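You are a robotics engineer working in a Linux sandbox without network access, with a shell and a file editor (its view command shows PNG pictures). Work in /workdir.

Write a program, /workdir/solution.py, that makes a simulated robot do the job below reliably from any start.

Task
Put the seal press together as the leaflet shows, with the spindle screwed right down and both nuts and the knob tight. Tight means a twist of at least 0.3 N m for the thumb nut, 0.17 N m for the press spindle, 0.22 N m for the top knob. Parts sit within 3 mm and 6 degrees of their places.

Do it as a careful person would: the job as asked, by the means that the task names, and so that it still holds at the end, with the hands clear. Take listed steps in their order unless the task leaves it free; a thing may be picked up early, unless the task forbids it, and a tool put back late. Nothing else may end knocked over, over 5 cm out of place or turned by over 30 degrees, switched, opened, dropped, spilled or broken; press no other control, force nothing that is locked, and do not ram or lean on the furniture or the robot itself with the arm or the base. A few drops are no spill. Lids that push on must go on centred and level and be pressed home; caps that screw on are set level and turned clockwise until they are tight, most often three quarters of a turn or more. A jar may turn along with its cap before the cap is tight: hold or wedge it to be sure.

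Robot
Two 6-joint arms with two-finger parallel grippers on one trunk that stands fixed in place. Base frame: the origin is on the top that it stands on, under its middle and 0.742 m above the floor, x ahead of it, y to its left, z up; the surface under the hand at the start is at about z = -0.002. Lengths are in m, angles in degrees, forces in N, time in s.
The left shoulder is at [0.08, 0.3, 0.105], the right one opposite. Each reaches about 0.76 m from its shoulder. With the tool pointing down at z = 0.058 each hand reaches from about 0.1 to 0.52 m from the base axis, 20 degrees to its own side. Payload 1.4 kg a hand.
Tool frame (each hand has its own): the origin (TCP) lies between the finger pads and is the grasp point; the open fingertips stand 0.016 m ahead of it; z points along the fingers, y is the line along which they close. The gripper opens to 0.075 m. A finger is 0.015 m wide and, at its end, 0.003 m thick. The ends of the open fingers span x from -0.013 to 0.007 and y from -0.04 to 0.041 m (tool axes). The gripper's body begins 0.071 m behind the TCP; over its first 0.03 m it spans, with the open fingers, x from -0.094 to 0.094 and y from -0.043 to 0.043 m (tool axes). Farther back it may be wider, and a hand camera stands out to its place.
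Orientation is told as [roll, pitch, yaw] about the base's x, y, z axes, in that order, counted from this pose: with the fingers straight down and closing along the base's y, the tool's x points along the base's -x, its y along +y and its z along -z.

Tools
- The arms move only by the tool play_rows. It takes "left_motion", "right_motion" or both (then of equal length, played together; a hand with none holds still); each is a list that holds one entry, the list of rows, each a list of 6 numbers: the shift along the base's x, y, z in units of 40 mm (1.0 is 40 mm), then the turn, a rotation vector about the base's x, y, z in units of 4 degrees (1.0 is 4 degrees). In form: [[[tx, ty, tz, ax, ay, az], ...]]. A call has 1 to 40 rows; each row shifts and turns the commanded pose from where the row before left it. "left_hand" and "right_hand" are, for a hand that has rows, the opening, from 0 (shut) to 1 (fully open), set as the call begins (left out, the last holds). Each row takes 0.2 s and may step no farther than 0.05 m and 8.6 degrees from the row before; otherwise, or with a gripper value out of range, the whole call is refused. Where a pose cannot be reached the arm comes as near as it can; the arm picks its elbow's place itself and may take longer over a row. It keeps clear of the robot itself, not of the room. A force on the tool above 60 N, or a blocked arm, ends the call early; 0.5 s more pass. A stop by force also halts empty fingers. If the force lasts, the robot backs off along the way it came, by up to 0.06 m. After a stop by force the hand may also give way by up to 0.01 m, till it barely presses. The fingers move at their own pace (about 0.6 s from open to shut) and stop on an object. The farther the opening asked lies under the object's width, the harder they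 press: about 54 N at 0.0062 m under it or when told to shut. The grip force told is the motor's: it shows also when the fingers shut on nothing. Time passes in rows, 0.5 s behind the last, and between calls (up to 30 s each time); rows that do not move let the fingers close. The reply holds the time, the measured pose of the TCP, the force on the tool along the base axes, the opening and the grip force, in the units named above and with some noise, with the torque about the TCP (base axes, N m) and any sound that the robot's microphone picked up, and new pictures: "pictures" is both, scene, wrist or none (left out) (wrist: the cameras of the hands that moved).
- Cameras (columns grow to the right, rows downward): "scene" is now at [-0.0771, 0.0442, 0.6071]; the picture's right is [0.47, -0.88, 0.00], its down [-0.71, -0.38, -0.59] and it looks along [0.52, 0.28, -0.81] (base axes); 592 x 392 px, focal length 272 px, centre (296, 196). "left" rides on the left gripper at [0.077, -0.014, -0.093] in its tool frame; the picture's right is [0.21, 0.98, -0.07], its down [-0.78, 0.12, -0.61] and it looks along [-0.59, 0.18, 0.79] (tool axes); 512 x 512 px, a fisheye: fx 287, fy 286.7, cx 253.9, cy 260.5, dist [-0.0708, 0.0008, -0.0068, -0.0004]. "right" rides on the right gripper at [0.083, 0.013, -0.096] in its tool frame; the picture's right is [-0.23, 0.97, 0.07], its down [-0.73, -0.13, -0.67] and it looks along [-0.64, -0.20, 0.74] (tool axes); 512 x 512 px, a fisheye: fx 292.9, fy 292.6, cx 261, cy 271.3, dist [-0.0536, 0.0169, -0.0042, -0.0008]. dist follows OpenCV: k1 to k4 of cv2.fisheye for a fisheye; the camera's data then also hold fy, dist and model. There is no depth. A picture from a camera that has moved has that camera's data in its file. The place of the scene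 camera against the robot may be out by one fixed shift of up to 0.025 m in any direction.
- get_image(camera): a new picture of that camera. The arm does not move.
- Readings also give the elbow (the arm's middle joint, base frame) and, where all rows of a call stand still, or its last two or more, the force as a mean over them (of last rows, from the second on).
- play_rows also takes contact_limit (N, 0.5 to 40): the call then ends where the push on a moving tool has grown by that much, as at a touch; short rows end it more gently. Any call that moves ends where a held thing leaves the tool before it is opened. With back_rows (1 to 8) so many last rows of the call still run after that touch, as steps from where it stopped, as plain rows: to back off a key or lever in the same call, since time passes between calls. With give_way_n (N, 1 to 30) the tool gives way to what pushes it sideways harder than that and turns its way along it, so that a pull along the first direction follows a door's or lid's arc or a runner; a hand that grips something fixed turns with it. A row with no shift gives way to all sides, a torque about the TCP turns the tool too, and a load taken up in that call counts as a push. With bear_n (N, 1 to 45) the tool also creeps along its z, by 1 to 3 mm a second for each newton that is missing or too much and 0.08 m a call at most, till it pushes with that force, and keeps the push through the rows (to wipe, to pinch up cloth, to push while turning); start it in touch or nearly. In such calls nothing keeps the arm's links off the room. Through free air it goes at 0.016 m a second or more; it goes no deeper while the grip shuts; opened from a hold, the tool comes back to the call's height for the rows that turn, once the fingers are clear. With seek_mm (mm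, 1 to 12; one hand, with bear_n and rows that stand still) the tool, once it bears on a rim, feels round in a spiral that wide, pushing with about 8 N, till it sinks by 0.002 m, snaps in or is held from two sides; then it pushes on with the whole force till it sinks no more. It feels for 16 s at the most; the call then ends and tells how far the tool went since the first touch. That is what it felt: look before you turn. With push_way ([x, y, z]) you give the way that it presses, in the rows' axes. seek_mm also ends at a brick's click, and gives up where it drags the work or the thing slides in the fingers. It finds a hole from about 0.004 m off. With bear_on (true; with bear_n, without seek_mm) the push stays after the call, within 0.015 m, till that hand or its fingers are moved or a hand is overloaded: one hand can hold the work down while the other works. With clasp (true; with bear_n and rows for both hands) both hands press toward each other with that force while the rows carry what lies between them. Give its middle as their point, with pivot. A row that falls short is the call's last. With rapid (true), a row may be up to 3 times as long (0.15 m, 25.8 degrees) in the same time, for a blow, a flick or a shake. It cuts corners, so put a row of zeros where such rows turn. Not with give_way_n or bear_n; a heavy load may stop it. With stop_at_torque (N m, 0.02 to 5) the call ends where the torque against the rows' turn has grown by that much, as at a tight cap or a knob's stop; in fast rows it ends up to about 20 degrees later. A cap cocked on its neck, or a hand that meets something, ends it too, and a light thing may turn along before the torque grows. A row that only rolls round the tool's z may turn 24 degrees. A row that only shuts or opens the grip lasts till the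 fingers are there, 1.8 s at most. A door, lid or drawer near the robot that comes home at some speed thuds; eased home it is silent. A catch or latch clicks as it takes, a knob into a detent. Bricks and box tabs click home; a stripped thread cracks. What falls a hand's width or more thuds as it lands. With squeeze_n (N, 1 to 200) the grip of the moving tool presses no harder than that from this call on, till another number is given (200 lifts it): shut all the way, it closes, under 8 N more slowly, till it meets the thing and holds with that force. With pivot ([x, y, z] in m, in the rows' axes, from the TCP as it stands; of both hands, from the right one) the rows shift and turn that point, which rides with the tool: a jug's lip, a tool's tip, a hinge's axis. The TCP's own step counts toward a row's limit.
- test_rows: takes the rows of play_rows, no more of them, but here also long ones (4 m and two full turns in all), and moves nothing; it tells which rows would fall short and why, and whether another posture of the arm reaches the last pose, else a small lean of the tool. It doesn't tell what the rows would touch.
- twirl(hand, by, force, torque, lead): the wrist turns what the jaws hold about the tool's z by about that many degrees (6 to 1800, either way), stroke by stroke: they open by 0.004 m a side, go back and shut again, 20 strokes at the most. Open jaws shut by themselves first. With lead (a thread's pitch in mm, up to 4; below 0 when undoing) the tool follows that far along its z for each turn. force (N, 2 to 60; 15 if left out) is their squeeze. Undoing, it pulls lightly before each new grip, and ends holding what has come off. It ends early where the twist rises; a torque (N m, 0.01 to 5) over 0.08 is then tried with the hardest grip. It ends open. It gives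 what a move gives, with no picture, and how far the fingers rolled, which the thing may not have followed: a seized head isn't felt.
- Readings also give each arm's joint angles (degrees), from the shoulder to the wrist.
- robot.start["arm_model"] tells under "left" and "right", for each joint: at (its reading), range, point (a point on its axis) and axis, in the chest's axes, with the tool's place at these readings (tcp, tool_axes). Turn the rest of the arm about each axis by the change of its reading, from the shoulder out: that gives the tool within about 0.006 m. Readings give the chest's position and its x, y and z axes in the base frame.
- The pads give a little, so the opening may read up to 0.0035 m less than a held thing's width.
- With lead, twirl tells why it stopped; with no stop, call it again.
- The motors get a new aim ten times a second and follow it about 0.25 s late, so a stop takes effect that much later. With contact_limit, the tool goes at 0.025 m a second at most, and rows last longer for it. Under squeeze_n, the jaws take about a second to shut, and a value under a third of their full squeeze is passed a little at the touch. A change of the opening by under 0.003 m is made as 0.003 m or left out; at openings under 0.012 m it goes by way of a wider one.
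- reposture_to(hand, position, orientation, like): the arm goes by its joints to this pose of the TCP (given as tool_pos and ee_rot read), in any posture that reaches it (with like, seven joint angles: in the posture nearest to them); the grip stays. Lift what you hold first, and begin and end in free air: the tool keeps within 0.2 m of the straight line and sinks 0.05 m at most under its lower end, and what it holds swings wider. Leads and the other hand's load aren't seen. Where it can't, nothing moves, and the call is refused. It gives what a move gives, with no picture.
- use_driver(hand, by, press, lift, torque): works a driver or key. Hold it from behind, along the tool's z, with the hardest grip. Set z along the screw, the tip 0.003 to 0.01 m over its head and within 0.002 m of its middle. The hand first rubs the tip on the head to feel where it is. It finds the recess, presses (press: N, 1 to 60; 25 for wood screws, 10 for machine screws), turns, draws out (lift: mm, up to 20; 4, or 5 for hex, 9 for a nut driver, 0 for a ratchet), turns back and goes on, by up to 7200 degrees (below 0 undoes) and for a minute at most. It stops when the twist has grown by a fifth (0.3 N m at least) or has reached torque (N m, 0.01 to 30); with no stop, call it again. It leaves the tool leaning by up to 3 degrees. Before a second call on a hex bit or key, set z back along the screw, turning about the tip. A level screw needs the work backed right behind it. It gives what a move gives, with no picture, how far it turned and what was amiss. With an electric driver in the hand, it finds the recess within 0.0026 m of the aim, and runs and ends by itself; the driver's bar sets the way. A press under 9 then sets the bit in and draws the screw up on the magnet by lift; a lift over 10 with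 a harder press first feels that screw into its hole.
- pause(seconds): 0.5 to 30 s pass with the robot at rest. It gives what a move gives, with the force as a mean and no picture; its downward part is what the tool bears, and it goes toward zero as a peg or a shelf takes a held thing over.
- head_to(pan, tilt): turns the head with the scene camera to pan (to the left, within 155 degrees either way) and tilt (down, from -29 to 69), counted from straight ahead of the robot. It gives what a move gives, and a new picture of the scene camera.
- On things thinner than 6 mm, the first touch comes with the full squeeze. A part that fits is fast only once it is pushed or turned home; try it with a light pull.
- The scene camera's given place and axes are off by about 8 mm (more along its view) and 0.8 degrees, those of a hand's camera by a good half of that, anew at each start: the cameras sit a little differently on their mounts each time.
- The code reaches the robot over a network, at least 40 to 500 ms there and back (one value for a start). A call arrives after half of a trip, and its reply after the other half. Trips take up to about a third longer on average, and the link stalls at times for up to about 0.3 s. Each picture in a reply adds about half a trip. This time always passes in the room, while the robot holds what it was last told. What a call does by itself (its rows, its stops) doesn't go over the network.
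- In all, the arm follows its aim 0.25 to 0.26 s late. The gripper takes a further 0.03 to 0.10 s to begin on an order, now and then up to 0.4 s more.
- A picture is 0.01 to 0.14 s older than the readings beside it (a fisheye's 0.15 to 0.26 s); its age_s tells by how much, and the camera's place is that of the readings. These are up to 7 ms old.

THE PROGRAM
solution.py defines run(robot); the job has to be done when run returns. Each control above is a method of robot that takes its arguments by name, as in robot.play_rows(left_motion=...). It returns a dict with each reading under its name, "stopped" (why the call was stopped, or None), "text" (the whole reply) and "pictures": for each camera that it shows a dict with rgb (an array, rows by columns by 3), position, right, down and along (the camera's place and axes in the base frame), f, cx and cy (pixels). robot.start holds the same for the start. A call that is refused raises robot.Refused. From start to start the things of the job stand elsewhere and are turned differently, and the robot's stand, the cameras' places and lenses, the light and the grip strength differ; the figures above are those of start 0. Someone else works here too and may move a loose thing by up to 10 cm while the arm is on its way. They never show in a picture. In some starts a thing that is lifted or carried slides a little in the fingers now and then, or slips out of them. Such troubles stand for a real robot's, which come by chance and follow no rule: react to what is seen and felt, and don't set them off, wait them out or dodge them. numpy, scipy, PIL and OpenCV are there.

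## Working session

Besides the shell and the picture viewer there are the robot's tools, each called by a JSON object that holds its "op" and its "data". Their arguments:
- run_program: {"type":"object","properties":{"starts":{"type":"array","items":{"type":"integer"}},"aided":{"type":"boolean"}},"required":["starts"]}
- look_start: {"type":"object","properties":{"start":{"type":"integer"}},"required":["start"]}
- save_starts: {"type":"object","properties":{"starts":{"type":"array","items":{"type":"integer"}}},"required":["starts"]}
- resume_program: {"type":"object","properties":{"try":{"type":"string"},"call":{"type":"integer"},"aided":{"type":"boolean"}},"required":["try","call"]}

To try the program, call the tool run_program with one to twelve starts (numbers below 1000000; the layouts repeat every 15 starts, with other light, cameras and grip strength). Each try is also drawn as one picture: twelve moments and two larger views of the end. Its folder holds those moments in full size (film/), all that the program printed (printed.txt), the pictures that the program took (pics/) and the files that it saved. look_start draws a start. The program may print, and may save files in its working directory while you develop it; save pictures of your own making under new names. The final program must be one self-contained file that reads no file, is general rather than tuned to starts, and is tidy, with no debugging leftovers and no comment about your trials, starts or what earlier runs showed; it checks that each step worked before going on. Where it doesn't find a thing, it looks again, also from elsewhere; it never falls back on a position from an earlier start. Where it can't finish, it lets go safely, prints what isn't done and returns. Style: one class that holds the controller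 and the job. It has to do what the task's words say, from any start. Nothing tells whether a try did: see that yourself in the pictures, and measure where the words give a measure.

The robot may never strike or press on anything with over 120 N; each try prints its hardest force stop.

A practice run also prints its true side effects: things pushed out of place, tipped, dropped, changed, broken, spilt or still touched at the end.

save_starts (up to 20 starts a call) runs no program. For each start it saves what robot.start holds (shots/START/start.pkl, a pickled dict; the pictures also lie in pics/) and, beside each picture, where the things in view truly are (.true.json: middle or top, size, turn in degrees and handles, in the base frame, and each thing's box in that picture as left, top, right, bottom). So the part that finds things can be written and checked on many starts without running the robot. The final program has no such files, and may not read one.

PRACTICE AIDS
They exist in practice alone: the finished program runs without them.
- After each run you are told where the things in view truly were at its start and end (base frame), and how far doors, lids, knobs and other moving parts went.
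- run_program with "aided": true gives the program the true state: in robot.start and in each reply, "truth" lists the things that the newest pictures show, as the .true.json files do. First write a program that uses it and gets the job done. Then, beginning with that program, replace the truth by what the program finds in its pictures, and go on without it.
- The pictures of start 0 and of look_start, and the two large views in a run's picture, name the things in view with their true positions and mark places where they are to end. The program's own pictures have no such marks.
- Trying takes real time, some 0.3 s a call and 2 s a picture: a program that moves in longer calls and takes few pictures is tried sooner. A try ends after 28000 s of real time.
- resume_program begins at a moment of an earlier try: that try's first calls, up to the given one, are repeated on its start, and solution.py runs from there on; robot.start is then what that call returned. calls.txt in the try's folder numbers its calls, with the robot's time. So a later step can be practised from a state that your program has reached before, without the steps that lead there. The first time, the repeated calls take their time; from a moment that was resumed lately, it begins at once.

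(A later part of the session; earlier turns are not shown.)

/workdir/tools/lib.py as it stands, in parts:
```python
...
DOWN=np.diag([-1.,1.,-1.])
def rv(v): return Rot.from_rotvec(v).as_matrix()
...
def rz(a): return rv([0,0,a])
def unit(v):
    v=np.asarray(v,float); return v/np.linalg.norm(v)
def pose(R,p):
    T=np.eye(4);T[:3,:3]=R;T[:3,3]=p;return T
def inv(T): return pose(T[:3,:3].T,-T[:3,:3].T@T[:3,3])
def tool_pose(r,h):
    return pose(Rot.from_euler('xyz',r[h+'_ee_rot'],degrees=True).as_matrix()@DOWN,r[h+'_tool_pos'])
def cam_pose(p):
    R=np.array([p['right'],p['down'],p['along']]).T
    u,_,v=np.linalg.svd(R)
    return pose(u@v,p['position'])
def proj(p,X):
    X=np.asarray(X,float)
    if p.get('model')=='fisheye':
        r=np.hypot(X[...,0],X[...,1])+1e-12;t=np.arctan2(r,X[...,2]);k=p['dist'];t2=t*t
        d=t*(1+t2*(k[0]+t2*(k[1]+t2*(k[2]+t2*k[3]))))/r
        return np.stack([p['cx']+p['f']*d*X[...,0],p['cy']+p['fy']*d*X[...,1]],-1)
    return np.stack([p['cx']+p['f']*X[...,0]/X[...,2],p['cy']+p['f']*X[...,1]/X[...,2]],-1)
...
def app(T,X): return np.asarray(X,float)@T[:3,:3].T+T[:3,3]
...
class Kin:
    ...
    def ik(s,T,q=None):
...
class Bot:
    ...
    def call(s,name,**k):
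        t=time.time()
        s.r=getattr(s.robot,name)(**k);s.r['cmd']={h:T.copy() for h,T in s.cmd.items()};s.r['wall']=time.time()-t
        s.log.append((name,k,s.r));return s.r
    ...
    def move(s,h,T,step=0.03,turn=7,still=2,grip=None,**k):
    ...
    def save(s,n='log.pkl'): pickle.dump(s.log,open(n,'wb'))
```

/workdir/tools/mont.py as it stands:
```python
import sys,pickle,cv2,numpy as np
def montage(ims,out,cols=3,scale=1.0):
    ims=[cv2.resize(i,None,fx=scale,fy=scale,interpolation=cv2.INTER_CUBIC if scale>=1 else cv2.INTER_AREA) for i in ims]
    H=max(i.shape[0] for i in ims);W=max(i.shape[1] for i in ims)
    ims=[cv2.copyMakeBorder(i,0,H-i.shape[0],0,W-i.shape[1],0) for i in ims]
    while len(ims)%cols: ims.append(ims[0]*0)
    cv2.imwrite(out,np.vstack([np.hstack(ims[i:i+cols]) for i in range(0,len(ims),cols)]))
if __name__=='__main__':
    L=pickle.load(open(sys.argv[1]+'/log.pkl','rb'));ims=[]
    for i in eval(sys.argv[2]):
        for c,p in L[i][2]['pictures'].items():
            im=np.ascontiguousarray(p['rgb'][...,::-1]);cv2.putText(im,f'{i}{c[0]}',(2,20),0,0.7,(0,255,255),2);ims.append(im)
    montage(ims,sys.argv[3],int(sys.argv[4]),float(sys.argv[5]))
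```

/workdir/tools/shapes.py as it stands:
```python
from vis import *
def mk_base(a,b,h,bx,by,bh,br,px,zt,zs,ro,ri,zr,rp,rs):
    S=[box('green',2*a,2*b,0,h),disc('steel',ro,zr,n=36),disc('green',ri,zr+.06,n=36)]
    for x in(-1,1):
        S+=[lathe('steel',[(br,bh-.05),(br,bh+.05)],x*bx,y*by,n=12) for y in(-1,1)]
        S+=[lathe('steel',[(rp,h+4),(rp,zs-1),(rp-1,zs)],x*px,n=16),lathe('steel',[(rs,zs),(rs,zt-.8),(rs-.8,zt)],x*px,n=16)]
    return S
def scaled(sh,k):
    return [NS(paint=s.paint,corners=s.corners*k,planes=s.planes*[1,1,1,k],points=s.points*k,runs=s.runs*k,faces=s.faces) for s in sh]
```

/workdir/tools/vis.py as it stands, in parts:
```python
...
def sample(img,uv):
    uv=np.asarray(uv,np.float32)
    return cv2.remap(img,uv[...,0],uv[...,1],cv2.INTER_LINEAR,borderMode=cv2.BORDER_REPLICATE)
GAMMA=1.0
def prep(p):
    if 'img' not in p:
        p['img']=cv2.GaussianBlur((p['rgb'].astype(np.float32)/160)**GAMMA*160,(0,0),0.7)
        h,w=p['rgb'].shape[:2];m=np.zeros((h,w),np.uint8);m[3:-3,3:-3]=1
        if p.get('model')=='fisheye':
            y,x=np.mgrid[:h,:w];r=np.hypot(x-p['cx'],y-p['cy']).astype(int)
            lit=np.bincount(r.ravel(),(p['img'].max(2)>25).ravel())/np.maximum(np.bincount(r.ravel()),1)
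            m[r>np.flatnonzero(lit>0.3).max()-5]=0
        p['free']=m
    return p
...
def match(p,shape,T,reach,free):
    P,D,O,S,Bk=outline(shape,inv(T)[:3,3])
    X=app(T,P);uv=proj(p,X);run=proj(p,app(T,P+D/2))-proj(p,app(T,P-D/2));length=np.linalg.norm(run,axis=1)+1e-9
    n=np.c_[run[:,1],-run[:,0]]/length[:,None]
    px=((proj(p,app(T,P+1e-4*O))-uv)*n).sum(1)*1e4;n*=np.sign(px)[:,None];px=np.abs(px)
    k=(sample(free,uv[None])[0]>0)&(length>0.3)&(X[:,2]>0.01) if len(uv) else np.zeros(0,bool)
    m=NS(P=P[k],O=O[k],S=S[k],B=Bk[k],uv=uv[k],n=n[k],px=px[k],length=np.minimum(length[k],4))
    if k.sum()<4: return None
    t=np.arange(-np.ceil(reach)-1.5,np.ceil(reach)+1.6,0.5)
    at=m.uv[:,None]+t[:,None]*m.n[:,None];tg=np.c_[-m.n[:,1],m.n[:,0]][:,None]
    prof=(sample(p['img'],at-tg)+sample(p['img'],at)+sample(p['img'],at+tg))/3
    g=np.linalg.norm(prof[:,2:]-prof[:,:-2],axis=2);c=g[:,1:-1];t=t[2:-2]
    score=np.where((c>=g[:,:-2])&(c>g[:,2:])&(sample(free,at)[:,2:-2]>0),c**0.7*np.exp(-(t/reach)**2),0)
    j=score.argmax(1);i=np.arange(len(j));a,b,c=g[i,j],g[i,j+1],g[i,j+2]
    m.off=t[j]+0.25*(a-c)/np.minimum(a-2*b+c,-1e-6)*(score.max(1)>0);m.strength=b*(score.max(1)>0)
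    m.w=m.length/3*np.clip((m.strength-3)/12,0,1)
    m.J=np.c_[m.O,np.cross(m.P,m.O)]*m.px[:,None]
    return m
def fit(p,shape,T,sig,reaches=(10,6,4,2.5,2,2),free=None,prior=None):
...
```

View /workdir/tmp/a.png

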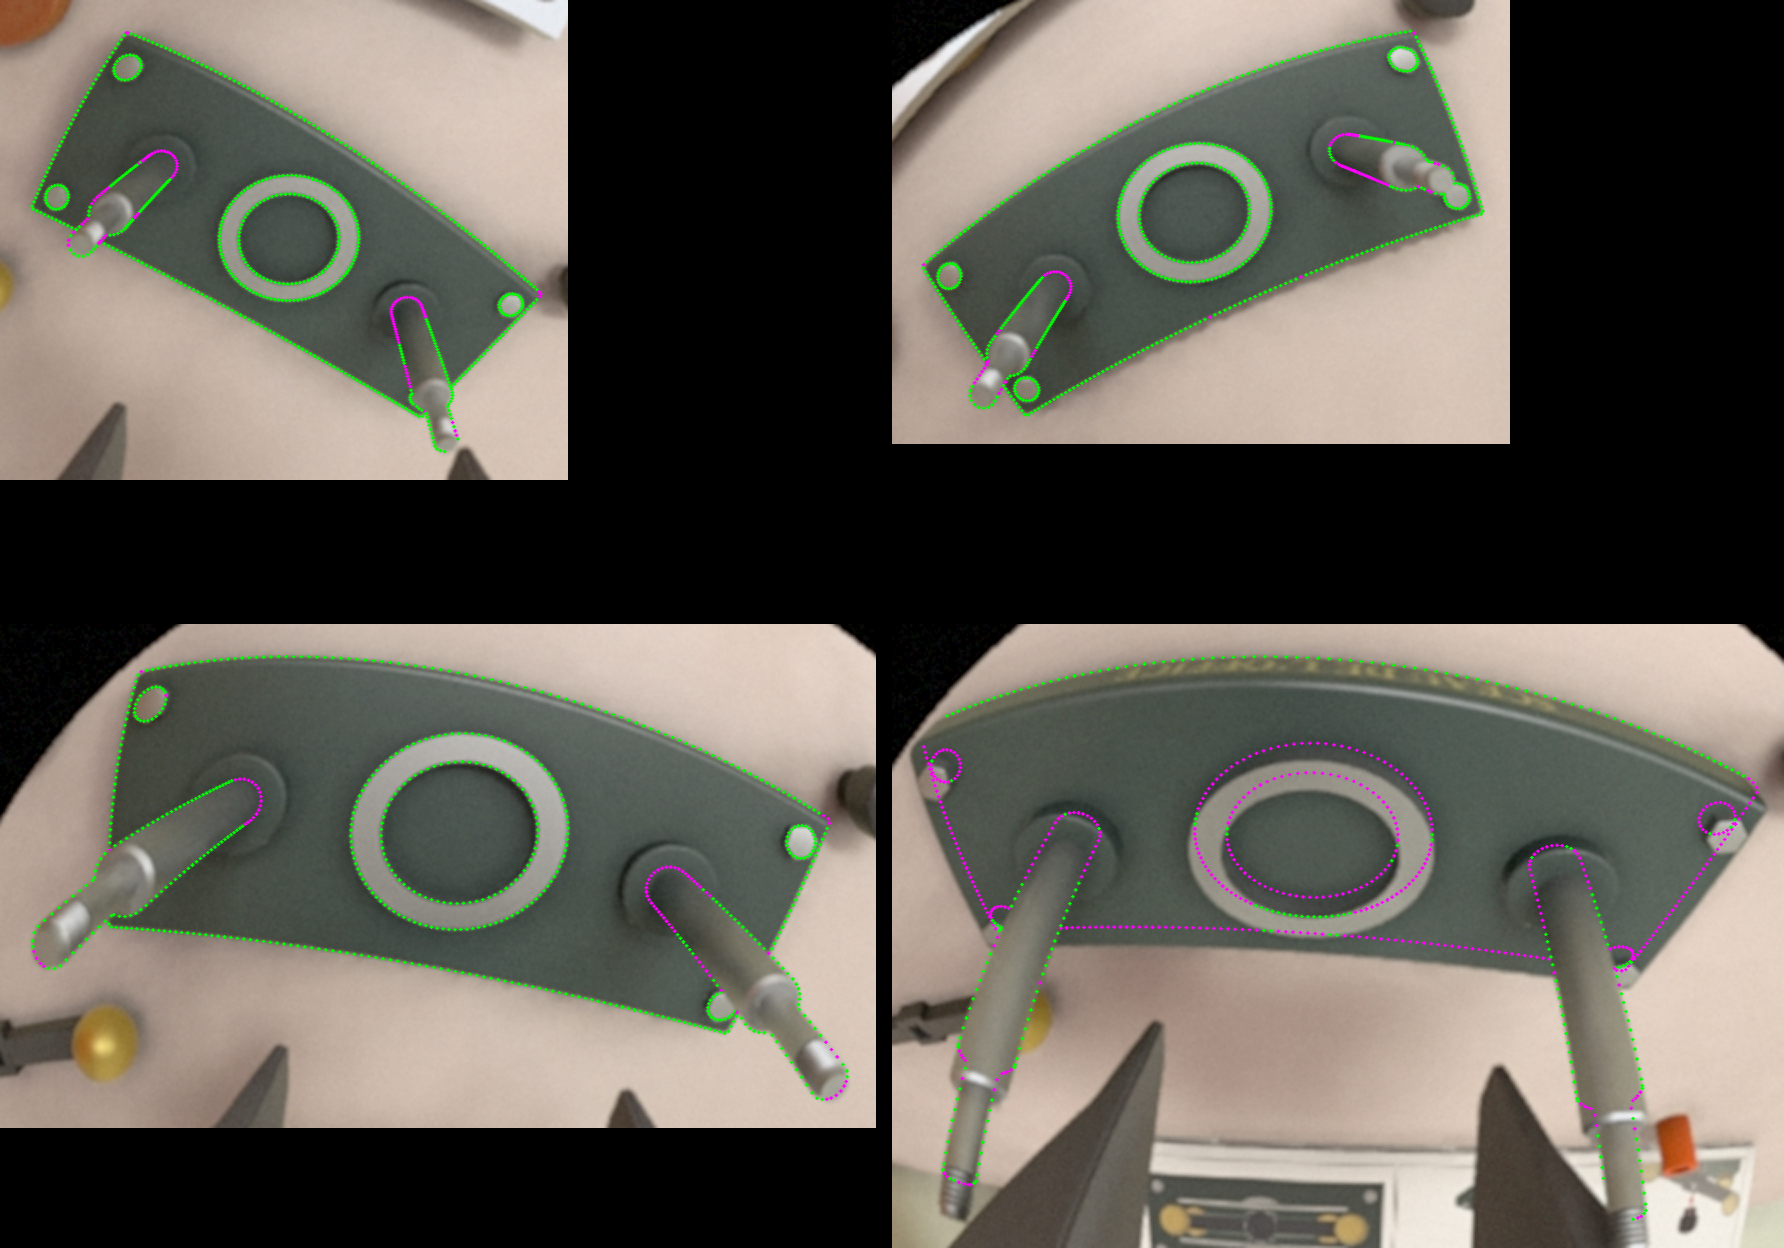

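```bash
cd /workdir/tools; python3 - <<'E'
s=open('vis.py').read()
s=s.replace("""p['img']=cv2.GaussianBlur((p['rgb'].astype(np.float32)/160)**GAMMA*160,(0,0),0.7)""","""p['lin']=cv2.GaussianBlur((p['rgb'].astype(np.float32)/160)**2.2,(0,0),0.7);p['img']=160*p['lin']**(1/2.2)""")
s=s.replace("""    prof=(sample(p['img'],at-tg)+sample(p['img'],at)+sample(p['img'],at+tg))/3
    g=np.linalg.norm(prof[:,2:]-prof[:,:-2],axis=2);c=g[:,1:-1];t=t[2:-2]
    score=np.where((c>=g[:,:-2])&(c>g[:,2:])&(sample(free,at)[:,2:-2]>0),c**0.7*np.exp(-(t/reach)**2),0)
""","""    prof=(sample(p['lin'],at-tg)+sample(p['lin'],at)+sample(p['lin'],at+tg))/3
    g=np.linalg.norm(prof[:,2:]-prof[:,:-2],axis=2);c=g[:,1:-1];t=t[2:-2]
    prof=160*np.sqrt(prof+0.01);st=np.linalg.norm(prof[:,3:-1]-prof[:,1:-3],axis=2)
    score=np.where((c>=g[:,:-2])&(c>g[:,2:])&(sample(free,at)[:,2:-2]>0),st**0.7*np.exp(-(t/reach)**2),0)
""").replace("m.strength=b*(score","m.strength=st[i,j]*(score")
open('vis.py','w').write(s)
E
cat > fb.py <<'E'
from shapes import *
import json
par=dict(a=107,b=43,h=12,bx=96.7,by=31.6,bh=15,br=5.3,px=61,zt=104,zs=80,ro=27.6,ri=20.3,zr=18,rp=6.85,rs=3.9)
sh=mk_base(**par);out={}
for s in [0,1,2,3,5,6,7,8,9,10,11,12,13,14]:
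    d=pickle.load(open(f'../shots/{s}/start.pkl','rb'));p=prep(d['pictures']['scene'])
    g=p['img'].mean(2);ring=(g>1.6*cv2.erode(g,np.ones((7,7))))&(cv2.medianBlur(g.astype(np.uint8),15)<70)
    best=None
    X,Y=np.meshgrid(np.arange(.2,.5,.003),np.arange(-.4,.4,.003));C=np.c_[X.ravel(),Y.ravel(),X.ravel()*0+.014];a=np.arange(16)*np.pi/8;U=np.c_[np.cos(a),np.sin(a),0*a];Ti=inv(cam_pose(p))
    f=lambda r:np.log(sample(g,proj(p,app(Ti,C[:,None]+r*U)))+10)
    sc=np.percentile(f(.024)-np.maximum(f(.014),f(.034)),30,axis=1);c=C[sc.argmax()]
    for yaw in range(0,180,12):
        m=fit(p,sh,Ti@pose(rz(np.radians(yaw)),c-[0,0,.018]),[.01,.01,.01,.003,.003,.2],(5,3,2))
        if best is None or m.score>best.score:best=m
    W=cam_pose(p)@best.T;out[s]=W;c=W[:3,3]
    print(s,c.round(3),round(np.degrees(np.arctan2(W[1,0],W[0,0]))),round(best.score,2),'rL %.2f rR %.2f'%(np.hypot(c[0]-.06,c[1]-.3),np.hypot(c[0]-.06,c[1]+.3)))
pickle.dump(out,open('../tmp/bases.pkl','wb'))
E
python3 fb.py
```

```text
0 [ 0.39   0.18  -0.011] 45 0.87 rL 0.35 rR 0.58
1 [ 0.349 -0.149  0.038] 138 0.85 rL 0.53 rR 0.33
2 [ 0.291 -0.155  0.003] 90 0.82 rL 0.51 rR 0.27
3 [ 0.309 -0.068  0.034] 96 0.85 rL 0.44 rR 0.34
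5 [ 0.294 -0.129  0.031] 130 0.86 rL 0.49 rR 0.29
6 [ 0.271  0.204 -0.011] 89 0.84 rL 0.23 rR 0.55
7 [ 0.324 -0.127  0.033] 139 0.72 rL 0.50 rR 0.32
8 [ 0.336 -0.137 -0.015] 136 0.9 rL 0.52 rR 0.32
9 [0.317 0.217 0.016] 44 0.88 rL 0.27 rR 0.58
10 [0.316 0.222 0.032] 45 0.9 rL 0.27 rR 0.58
11 [ 0.304 -0.121  0.041] 139 0.81 rL 0.49 rR 0.30
12 [ 0.335 -0.207  0.016] 129 0.89 rL 0.58 rR 0.29
13 [ 0.283 -0.114  0.027] 95 0.86 rL 0.47 rR 0.29
14 [0.312 0.162 0.025] 41 0.86 rL 0.29 rR 0.53
```

```bash
cd /workdir && cat >> tools/lib.py <<'E'
def ori(yaw,pitch=0,roll=0):
    return rz(np.radians(yaw))@rv([0,-np.radians(pitch),0])@rz(np.radians(roll))@DOWN
def at(h,p,pitch=0,roll=0,dr=0,side=0):
    o=np.array([.06,.3 if h=='left' else -.3]);d=np.array(p[:2])-o;a=np.arctan2(d[1],d[0])
    return pose(rv(np.radians(side)*np.r_[unit(d),0])@ori(np.degrees(a),pitch,roll),np.array(p)+dr*np.r_[unit(d),0])
E
cat > tools/e2.py <<'E'
B=np.array([0.318,0.166,0])
def plan():
    P=[];L='left';R='right'
    P.append((R,at(R,[.3,-.25,.12]),1,'wrist'))
    for g in(.7,.4,.2,0):P.append((R,at(R,[.3,-.25,.05]),g,'wrist'))
    P.append((L,at(L,[.25,.36,.12]),1,'wrist'))
    for g in(.7,.4,.2,0):P.append((L,at(L,[.25,.36,.05]),g,'wrist'))
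    P.append((L,at(L,[.404,.475,.06],0,60),1,'wrist'))
    P.append((L,at(L,[.404,.475,.06],20,-60),1,'wrist'))
    P.append((L,at(L,[.39,.43,.075],55),1,'wrist'))
    P.append((L,at(L,[.412,.295,.075],55),1,'wrist'))
    P.append((L,at(L,[.412,.295,.075],55,0,.04),1,'wrist'))
    P.append((L,at(L,[.555,.27,.09],55),1,'wrist'))
    P.append((L,at(L,[.555,.245,.07],30),1,'wrist'))
    P.append((L,at(L,[.475,.12,.06],10,-20),1,'wrist'))
    P.append((L,at(L,[.45,.15,.16],15),1,'wrist'))
    for pi,ro,dr,z,si in[(0,0,0,.15,0),(0,55,0,.15,0),(0,105,0,.15,0),(25,100,0,.16,0),(25,50,0,.2,20),(25,0,.03,.2,0),(45,0,0.03,.17,0),(25,-50,0,.2,-20),(25,-100,0,.16,0),(0,-105,0,.15,0),(0,-90,0,.15,-30),(0,-50,0,.15,0),(0,0,-.06,.15,0),(10,0,-.09,.08,0),(0,0,-.05,.15,0)]:
        P.append((L,at(L,B+[0,0,z],pi,ro,dr,si),1,'wrist'))
    P.append((R,at(R,[.221,-.136,.07],0,-70),1,'wrist'))
    P.append((R,at(R,[.24,-.16,.08],45,0,.03),1,'wrist'))
    P.append((R,at(R,[.275,.027,.075],50,0),1,'wrist'))
    P.append((R,at(R,[.275,.027,.07],10,0,.03),1,'wrist'))
    P.append((R,at(R,[.275,.027,.07],10,70),1,'wrist'))
    P.append((R,at(R,[.275,.027,.07],10,-70),1,'wrist'))
    P.append((R,at(R,[.25,-.08,.2],45,0),1,'wrist'))
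    for ro in(0,-50,-100,50,100):P.append((L,at(L,[.27,.07,.16],5,ro),.7,'both'))
    P.append((R,at(R,[.25,-.25,.15],10,0),1,'none'))
    P.append((L,at(L,B+[0,0,.14]),.7,'wrist'))
    return P
def run(robot):
    b=Bot(robot)
    for h,T,g,pic in plan():
        r=b.move(h,T,grip=g,still=3,pictures='none' if pic=='both' else pic)
        if pic=='both':b.call('get_image',camera='right')
    T=b.cmd['left'].copy()
    for ax in(0,1,2):
        for d in[1]*6+[-1]*12+[1]*6:
            T[ax,3]+=d*1e-3;b.move('left',T,still=1,pictures='wrist' if len(b.log)%2 else 'none')
    for i in range(4): b.call('pause',seconds=2)
    b.save()
if __name__=='__main__':
    d=pickle.load(open('shots/14/start.pkl','rb'));K={h:Kin(d,h) for h in('left','right')}
    for i,(h,T,g,pic) in enumerate(plan()):
        q,e=K[h].ik(T)
        if e>.001:print(i,h,np.degrees(q).round(),round(e,4))
E
cat tools/lib.py tools/e2.py > solution.py; python3 solution.py
```

```text
(no output)
```

{"op": "run_program", "data": {"starts": [14,29], "aided": true}}

```text
start 14: the program ran to its end; ended at 246 s after 129 calls; force stops 0; side effects: none; picture: runs/005_start14/film.png
truly, at the start (base frame, m): counter die middle [0.171, 0.14, 0.003], turned -99.0 degrees; spring sleeve middle [0.386, -0.004, 0.011], turned 90.0 degrees; spring sleeve middle [0.069, -0.088, 0.011], turned -91.0 degrees; die plate middle [0.555, 0.245, 0.011], turned -116.0 degrees; press bridge middle [0.404, 0.475, 0.005], turned 44.0 degrees; fly arm middle [0.221, -0.136, 0.007], turned -145.0 degrees; thumb nut middle [0.475, 0.094, 0.002], turned -92.0 degrees; thumb nut middle [0.07, 0.127, 0.002], turned -120.0 degrees; press spindle middle [0.275, 0.027, 0.009], turned -110.0 degrees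; top knob middle [0.412, 0.295, 0.008], turned -52.0 degrees; leaflet middle [0.543, -0.081, 0.134], turned -139.0 degrees; spindle block middle [0.185, 0.001, 0.011], turned -92.0 degrees
truly, at the end (base frame, m): counter die middle [0.171, 0.14, 0.003], turned -99.0 degrees; spring sleeve middle [0.386, -0.004, 0.011], turned 90.0 degrees; spring sleeve middle [0.069, -0.088, 0.011], turned -91.0 degrees; die plate middle [0.555, 0.245, 0.011], turned -116.0 degrees; press bridge middle [0.404, 0.475, 0.005], turned 44.0 degrees; fly arm middle [0.293, -0.134, 0.007], turned -144.0 degrees; thumb nut middle [0.475, 0.094, 0.002], turned -92.0 degrees; thumb nut middle [0.07, 0.127, 0.002], turned -120.0 degrees; press spindle middle [0.275, 0.027, 0.009], turned -110.0 degrees; top knob middle [0.412, 0.295, 0.008], turned -52.0 degrees; spindle block middle [0.185, 0.001, 0.011], turned -92.0 degrees; leaflet middle [0.571, -0.097, 0.134], turned -133.0 degrees

start 29: the program ran to its end; ended at 235 s after 129 calls; force stops 0; side effects: none; picture: runs/005_start29/film.png
truly, at the start (base frame, m): counter die middle [0.171, 0.14, 0.003], turned -99.0 degrees; spring sleeve middle [0.386, -0.004, 0.011], turned 90.0 degrees; spring sleeve middle [0.069, -0.088, 0.011], turned -91.0 degrees; die plate middle [0.555, 0.245, 0.011], turned -116.0 degrees; press bridge middle [0.404, 0.475, 0.005], turned 44.0 degrees; fly arm middle [0.221, -0.136, 0.007], turned -145.0 degrees; thumb nut middle [0.475, 0.094, 0.002], turned -92.0 degrees; thumb nut middle [0.07, 0.127, 0.002], turned -120.0 degrees; press spindle middle [0.279, 0.03, 0.01], turned -100.0 degrees; top knob middle [0.412, 0.295, 0.008], turned -52.0 degrees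; leaflet middle [0.543, -0.081, 0.134], turned -139.0 degrees; spindle block middle [0.185, 0.001, 0.011], turned -92.0 degrees
truly, at the end (base frame, m): counter die middle [0.171, 0.14, 0.003], turned -99.0 degrees; spring sleeve middle [0.386, -0.004, 0.011], turned 90.0 degrees; spring sleeve middle [0.069, -0.088, 0.011], turned -91.0 degrees; die plate middle [0.555, 0.245, 0.011], turned -116.0 degrees; press bridge middle [0.404, 0.475, 0.005], turned 44.0 degrees; fly arm middle [0.221, -0.136, 0.007], turned -145.0 degrees; thumb nut middle [0.475, 0.094, 0.002], turned -92.0 degrees; thumb nut middle [0.07, 0.127, 0.002], turned -120.0 degrees; press spindle middle [0.279, 0.03, 0.01], turned -100.0 degrees; top knob middle [0.412, 0.295, 0.008], turned -52.0 degrees; spindle block middle [0.185, 0.001, 0.011], turned -92.0 degrees; leaflet middle [0.571, -0.096, 0.134], turned -133.0 degrees
```

```bash
ls /workdir/runs
```

```text
002_start1
004_start0
005_start14
005_start29
```

```bash
cd /workdir && stat -c '%n %y' runs/005*/solution.py runs/005*/log.pkl && python3 tools/mont.py runs/005_start29 "[3,5,13,14,16,26,33,36,37,38,43,47]" tmp/a.png 4 0.9 && cd tools && python3 - <<'E'
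from lib import *
np.set_printoptions(suppress=True,linewidth=200)
L=pickle.load(open('../runs/005_start29/log.pkl','rb'))
print(sum(l[2].get('wall',0) for l in L))
K=Kin(L[0][2],'left')
for i in list(range(54,78))+list(range(102,130,2)):
    r=L[i][2];M=tool_pose(r,'left');C=r['cmd']['left']
    print(i,(C[:3,3]*1e3).round(),((M-C)[:3,3]*1e3).round(1),np.degrees(K.ik(M)[0]-K.ik(C)[0]).round(2),r['left_force'])
for i in range(1,54):
    r=L[i][2]
    for h in('left','right'):
        if np.linalg.norm(r[h+'_force'])>10 or np.linalg.norm((tool_pose(r,h)-r['cmd'][h])[:3,3])>.006: print(i,h,r[h+'_force'],(tool_pose(r,h)-r['cmd'][h])[:3,3])
    for k in r:
        if 'sound' in k or 'heard' in k: print(i,k,r[k])
E
```

```text
runs/005_start14/solution.py 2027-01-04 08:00:42.992158168 +0000
runs/005_start29/solution.py 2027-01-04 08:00:42.459844745 +0000
runs/005_start14/log.pkl 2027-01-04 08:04:34.977223878 +0000
runs/005_start29/log.pkl 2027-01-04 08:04:31.309223703 +0000
227.79085898399353
54 [319. 166. 140.] [ 0.  -1.2  0.3] [-0.02 -0.15  0.07 -0.22 -0.4   0.02] [-4.0, 2.0, -1.7]
55 [320. 166. 140.] [ 0.4 -1.2  0.4] [-0.05 -0.07 -0.06 -0.17 -0.4  -0.01] [-2.2, 1.2, -1.6]
56 [321. 166. 140.] [ 0.1 -1.3  0.4] [ 0.03 -0.12  0.01 -0.19 -0.3   0.08] [-4.2, 1.6, -2.4]
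57 [322. 166. 140.] [ 0.2 -1.2  0.5] [ 0.01 -0.11 -0.03 -0.16 -0.3   0.06] [-4.4, 1.9, -1.8]
58 [323. 166. 140.] [-0.5 -1.6 -0.2] [ 0.13 -0.13  0.17 -0.24 -0.3   0.17] [-2.8, 0.4, -1.8]
59 [324. 166. 140.] [-0.4 -1.4  0.2] [ 0.09 -0.22  0.18 -0.26 -0.3   0.13] [-3.9, 0.7, -1.7]
60 [323. 166. 140.] [ 0.5 -1.4  0.4] [ 0.02 -0.03 -0.11 -0.16 -0.3   0.06] [-0.3, -0.6, 1.5]
61 [322. 166. 140.] [ 1.5 -1.4  0.4] [-0.06  0.18 -0.37 -0.11 -0.3  -0.01] [0.1, 0.4, 0.6]
62 [321. 166. 140.] [ 0.4 -1.1 -0.9] [-0.01  0.28 -0.13 -0.05 -0.3  -0.06] [4.4, -1.9, 1.1]
63 [320. 166. 140.] [ 0.1 -1.2 -0.9] [-0.    0.32 -0.16  0.04 -0.4  -0.16] [3.6, -2.1, 0.6]
64 [319. 166. 140.] [ 1.1 -1.2 -0.9] [-0.08  0.52 -0.42  0.1  -0.4  -0.24] [3.5, -2.9, 1.9]
65 [318. 166. 140.] [ 0.5 -0.8 -0.8] [-0.08  0.36 -0.24  0.08 -0.4  -0.34] [3.8, -1.6, 2.2]
66 [317. 166. 140.] [-0.4 -0.3 -1.3] [-0.07  0.31 -0.02  0.11 -0.4  -0.43] [3.7, -2.6, 0.7]
67 [316. 166. 140.] [-0.5  0.  -0.8] [-0.11  0.26 -0.07  0.21 -0.4  -0.47] [4.2, -1.0, 1.7]
68 [315. 166. 140.] [ 0.  -0.5 -0.4] [-0.06  0.42 -0.36  0.34 -0.4  -0.52] [4.8, -0.8, 0.5]
69 [314. 166. 140.] [-0.8 -0.1 -0.7] [-0.06  0.22 -0.03  0.22 -0.4  -0.51] [4.5, -1.9, 1.9]
70 [313. 166. 140.] [-0.7  0.1 -0.9] [-0.09  0.3  -0.08  0.28 -0.4  -0.64] [3.2, -0.7, 1.1]
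71 [312. 166. 140.] [-0.6  0.1 -0.4] [-0.09  0.33 -0.23  0.4  -0.4  -0.65] [4.0, -1.1, 1.9]
72 [313. 166. 140.] [-1.4  1.2 -0.6] [-0.21  0.05  0.16  0.29 -0.4  -0.67] [-0.5, 0.4, -2.1]
73 [314. 166. 140.] [-1.5  0.3 -0.3] [-0.07  0.04  0.09  0.27 -0.4  -0.52] [-1.1, 0.3, -1.3]
74 [315. 166. 140.] [-2.1  0.1 -0.2] [ 0.01 -0.15  0.29  0.17 -0.4  -0.44] [-2.2, 1.3, -1.8]
75 [316. 166. 140.] [-1.5  0.   0.2] [-0.02 -0.2   0.22  0.08 -0.4  -0.47] [-3.7, 1.2, -2.1]
76 [317. 166. 140.] [-1.   0.1  0.4] [-0.1  -0.2   0.16  0.04 -0.4  -0.36] [-4.3, 2.3, -1.9]
77 [318. 166. 140.] [-1.6  0.  -0.1] [-0.04 -0.23  0.33  0.   -0.4  -0.29] [-3.3, 1.6, -2.3]
102 [318. 166. 141.] [-0.6 -0.8 -2.4] [-0.02  0.21  0.34 -0.25 -0.4  -0.08] [0.2, 0.0, -1.5]
104 [318. 166. 143.] [-0.2 -1.1 -3. ] [-0.01  0.11  0.56 -0.57 -0.4  -0.06] [-0.9, 0.1, -2.6]
106 [318. 166. 145.] [ 0.  -0.8 -2.3] [-0.08  0.13  0.38 -0.41 -0.4  -0.04] [0.0, 0.1, -1.8]
108 [318. 166. 145.] [ 0.4 -1.  -0.5] [-0.08  0.08 -0.   -0.18 -0.4  -0.04] [1.8, -1.8, 1.0]
110 [318. 166. 143.] [-1.   0.  -0.6] [-0.13  0.16  0.01  0.23 -0.4  -0.08] [3.5, -2.7, 1.6]
112 [318. 166. 141.] [-0.9 -0.7 -0.2] [-0.01  0.26 -0.21  0.35 -0.4  -0.07] [2.2, -0.4, 2.1]
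114 [318. 166. 139.] [-0.8 -0.5 -0.2] [-0.05  0.26 -0.21  0.35 -0.4  -0.11] [2.7, -1.6, 1.9]
116 [318. 166. 137.] [-1.4 -0.3 -0.4] [-0.04  0.21 -0.09  0.37 -0.4  -0.09] [3.6, -1.6, 1.2]
118 [318. 166. 135.] [-0.9 -0.9 -0.3] [ 0.02  0.29 -0.22  0.33 -0.4  -0.04] [2.6, -1.7, 1.7]
120 [318. 166. 135.] [-1.5 -0.6 -1.6] [ 0.03  0.21  0.19  0.1  -0.4  -0.12] [0.6, -0.7, -2.8]
122 [318. 166. 137.] [ 0.2 -1.6 -1.6] [ 0.05  0.19  0.13 -0.32 -0.4  -0.11] [-0.8, 0.7, -2.1]
124 [318. 166. 139.] [ 0.3 -1.3 -1.4] [-0.02  0.18  0.1  -0.28 -0.4  -0.07] [-0.2, 0.6, -2.3]
126 [318. 166. 140.] [ 0.8 -1.  -1.8] [-0.12  0.24  0.11 -0.35 -0.4  -0.07] [-0.7, 0.0, -2.9]
128 [318. 166. 140.] [ 0.8 -1.  -1.8] [-0.12  0.24  0.11 -0.35 -0.4  -0.07] [-2.1, 0.1, -2.7]
2 right [-3.8, -0.3, 8.1] [-0.0063 -0.0002  0.0047]
30 left [-3.6, 0.1, -2.8] [ 0.0062 -0.0003 -0.0003]
41 right [-0.2, 0.2, 1.2] [-0.0043 -0.0053 -0.001 ]
42 right [-0.8, 1.2, 1.2] [-0.0044 -0.0053 -0.001 ]Traceback (most recent call last):
  File "<stdin>", line 12, in <module>
KeyError: 'left_force'
```

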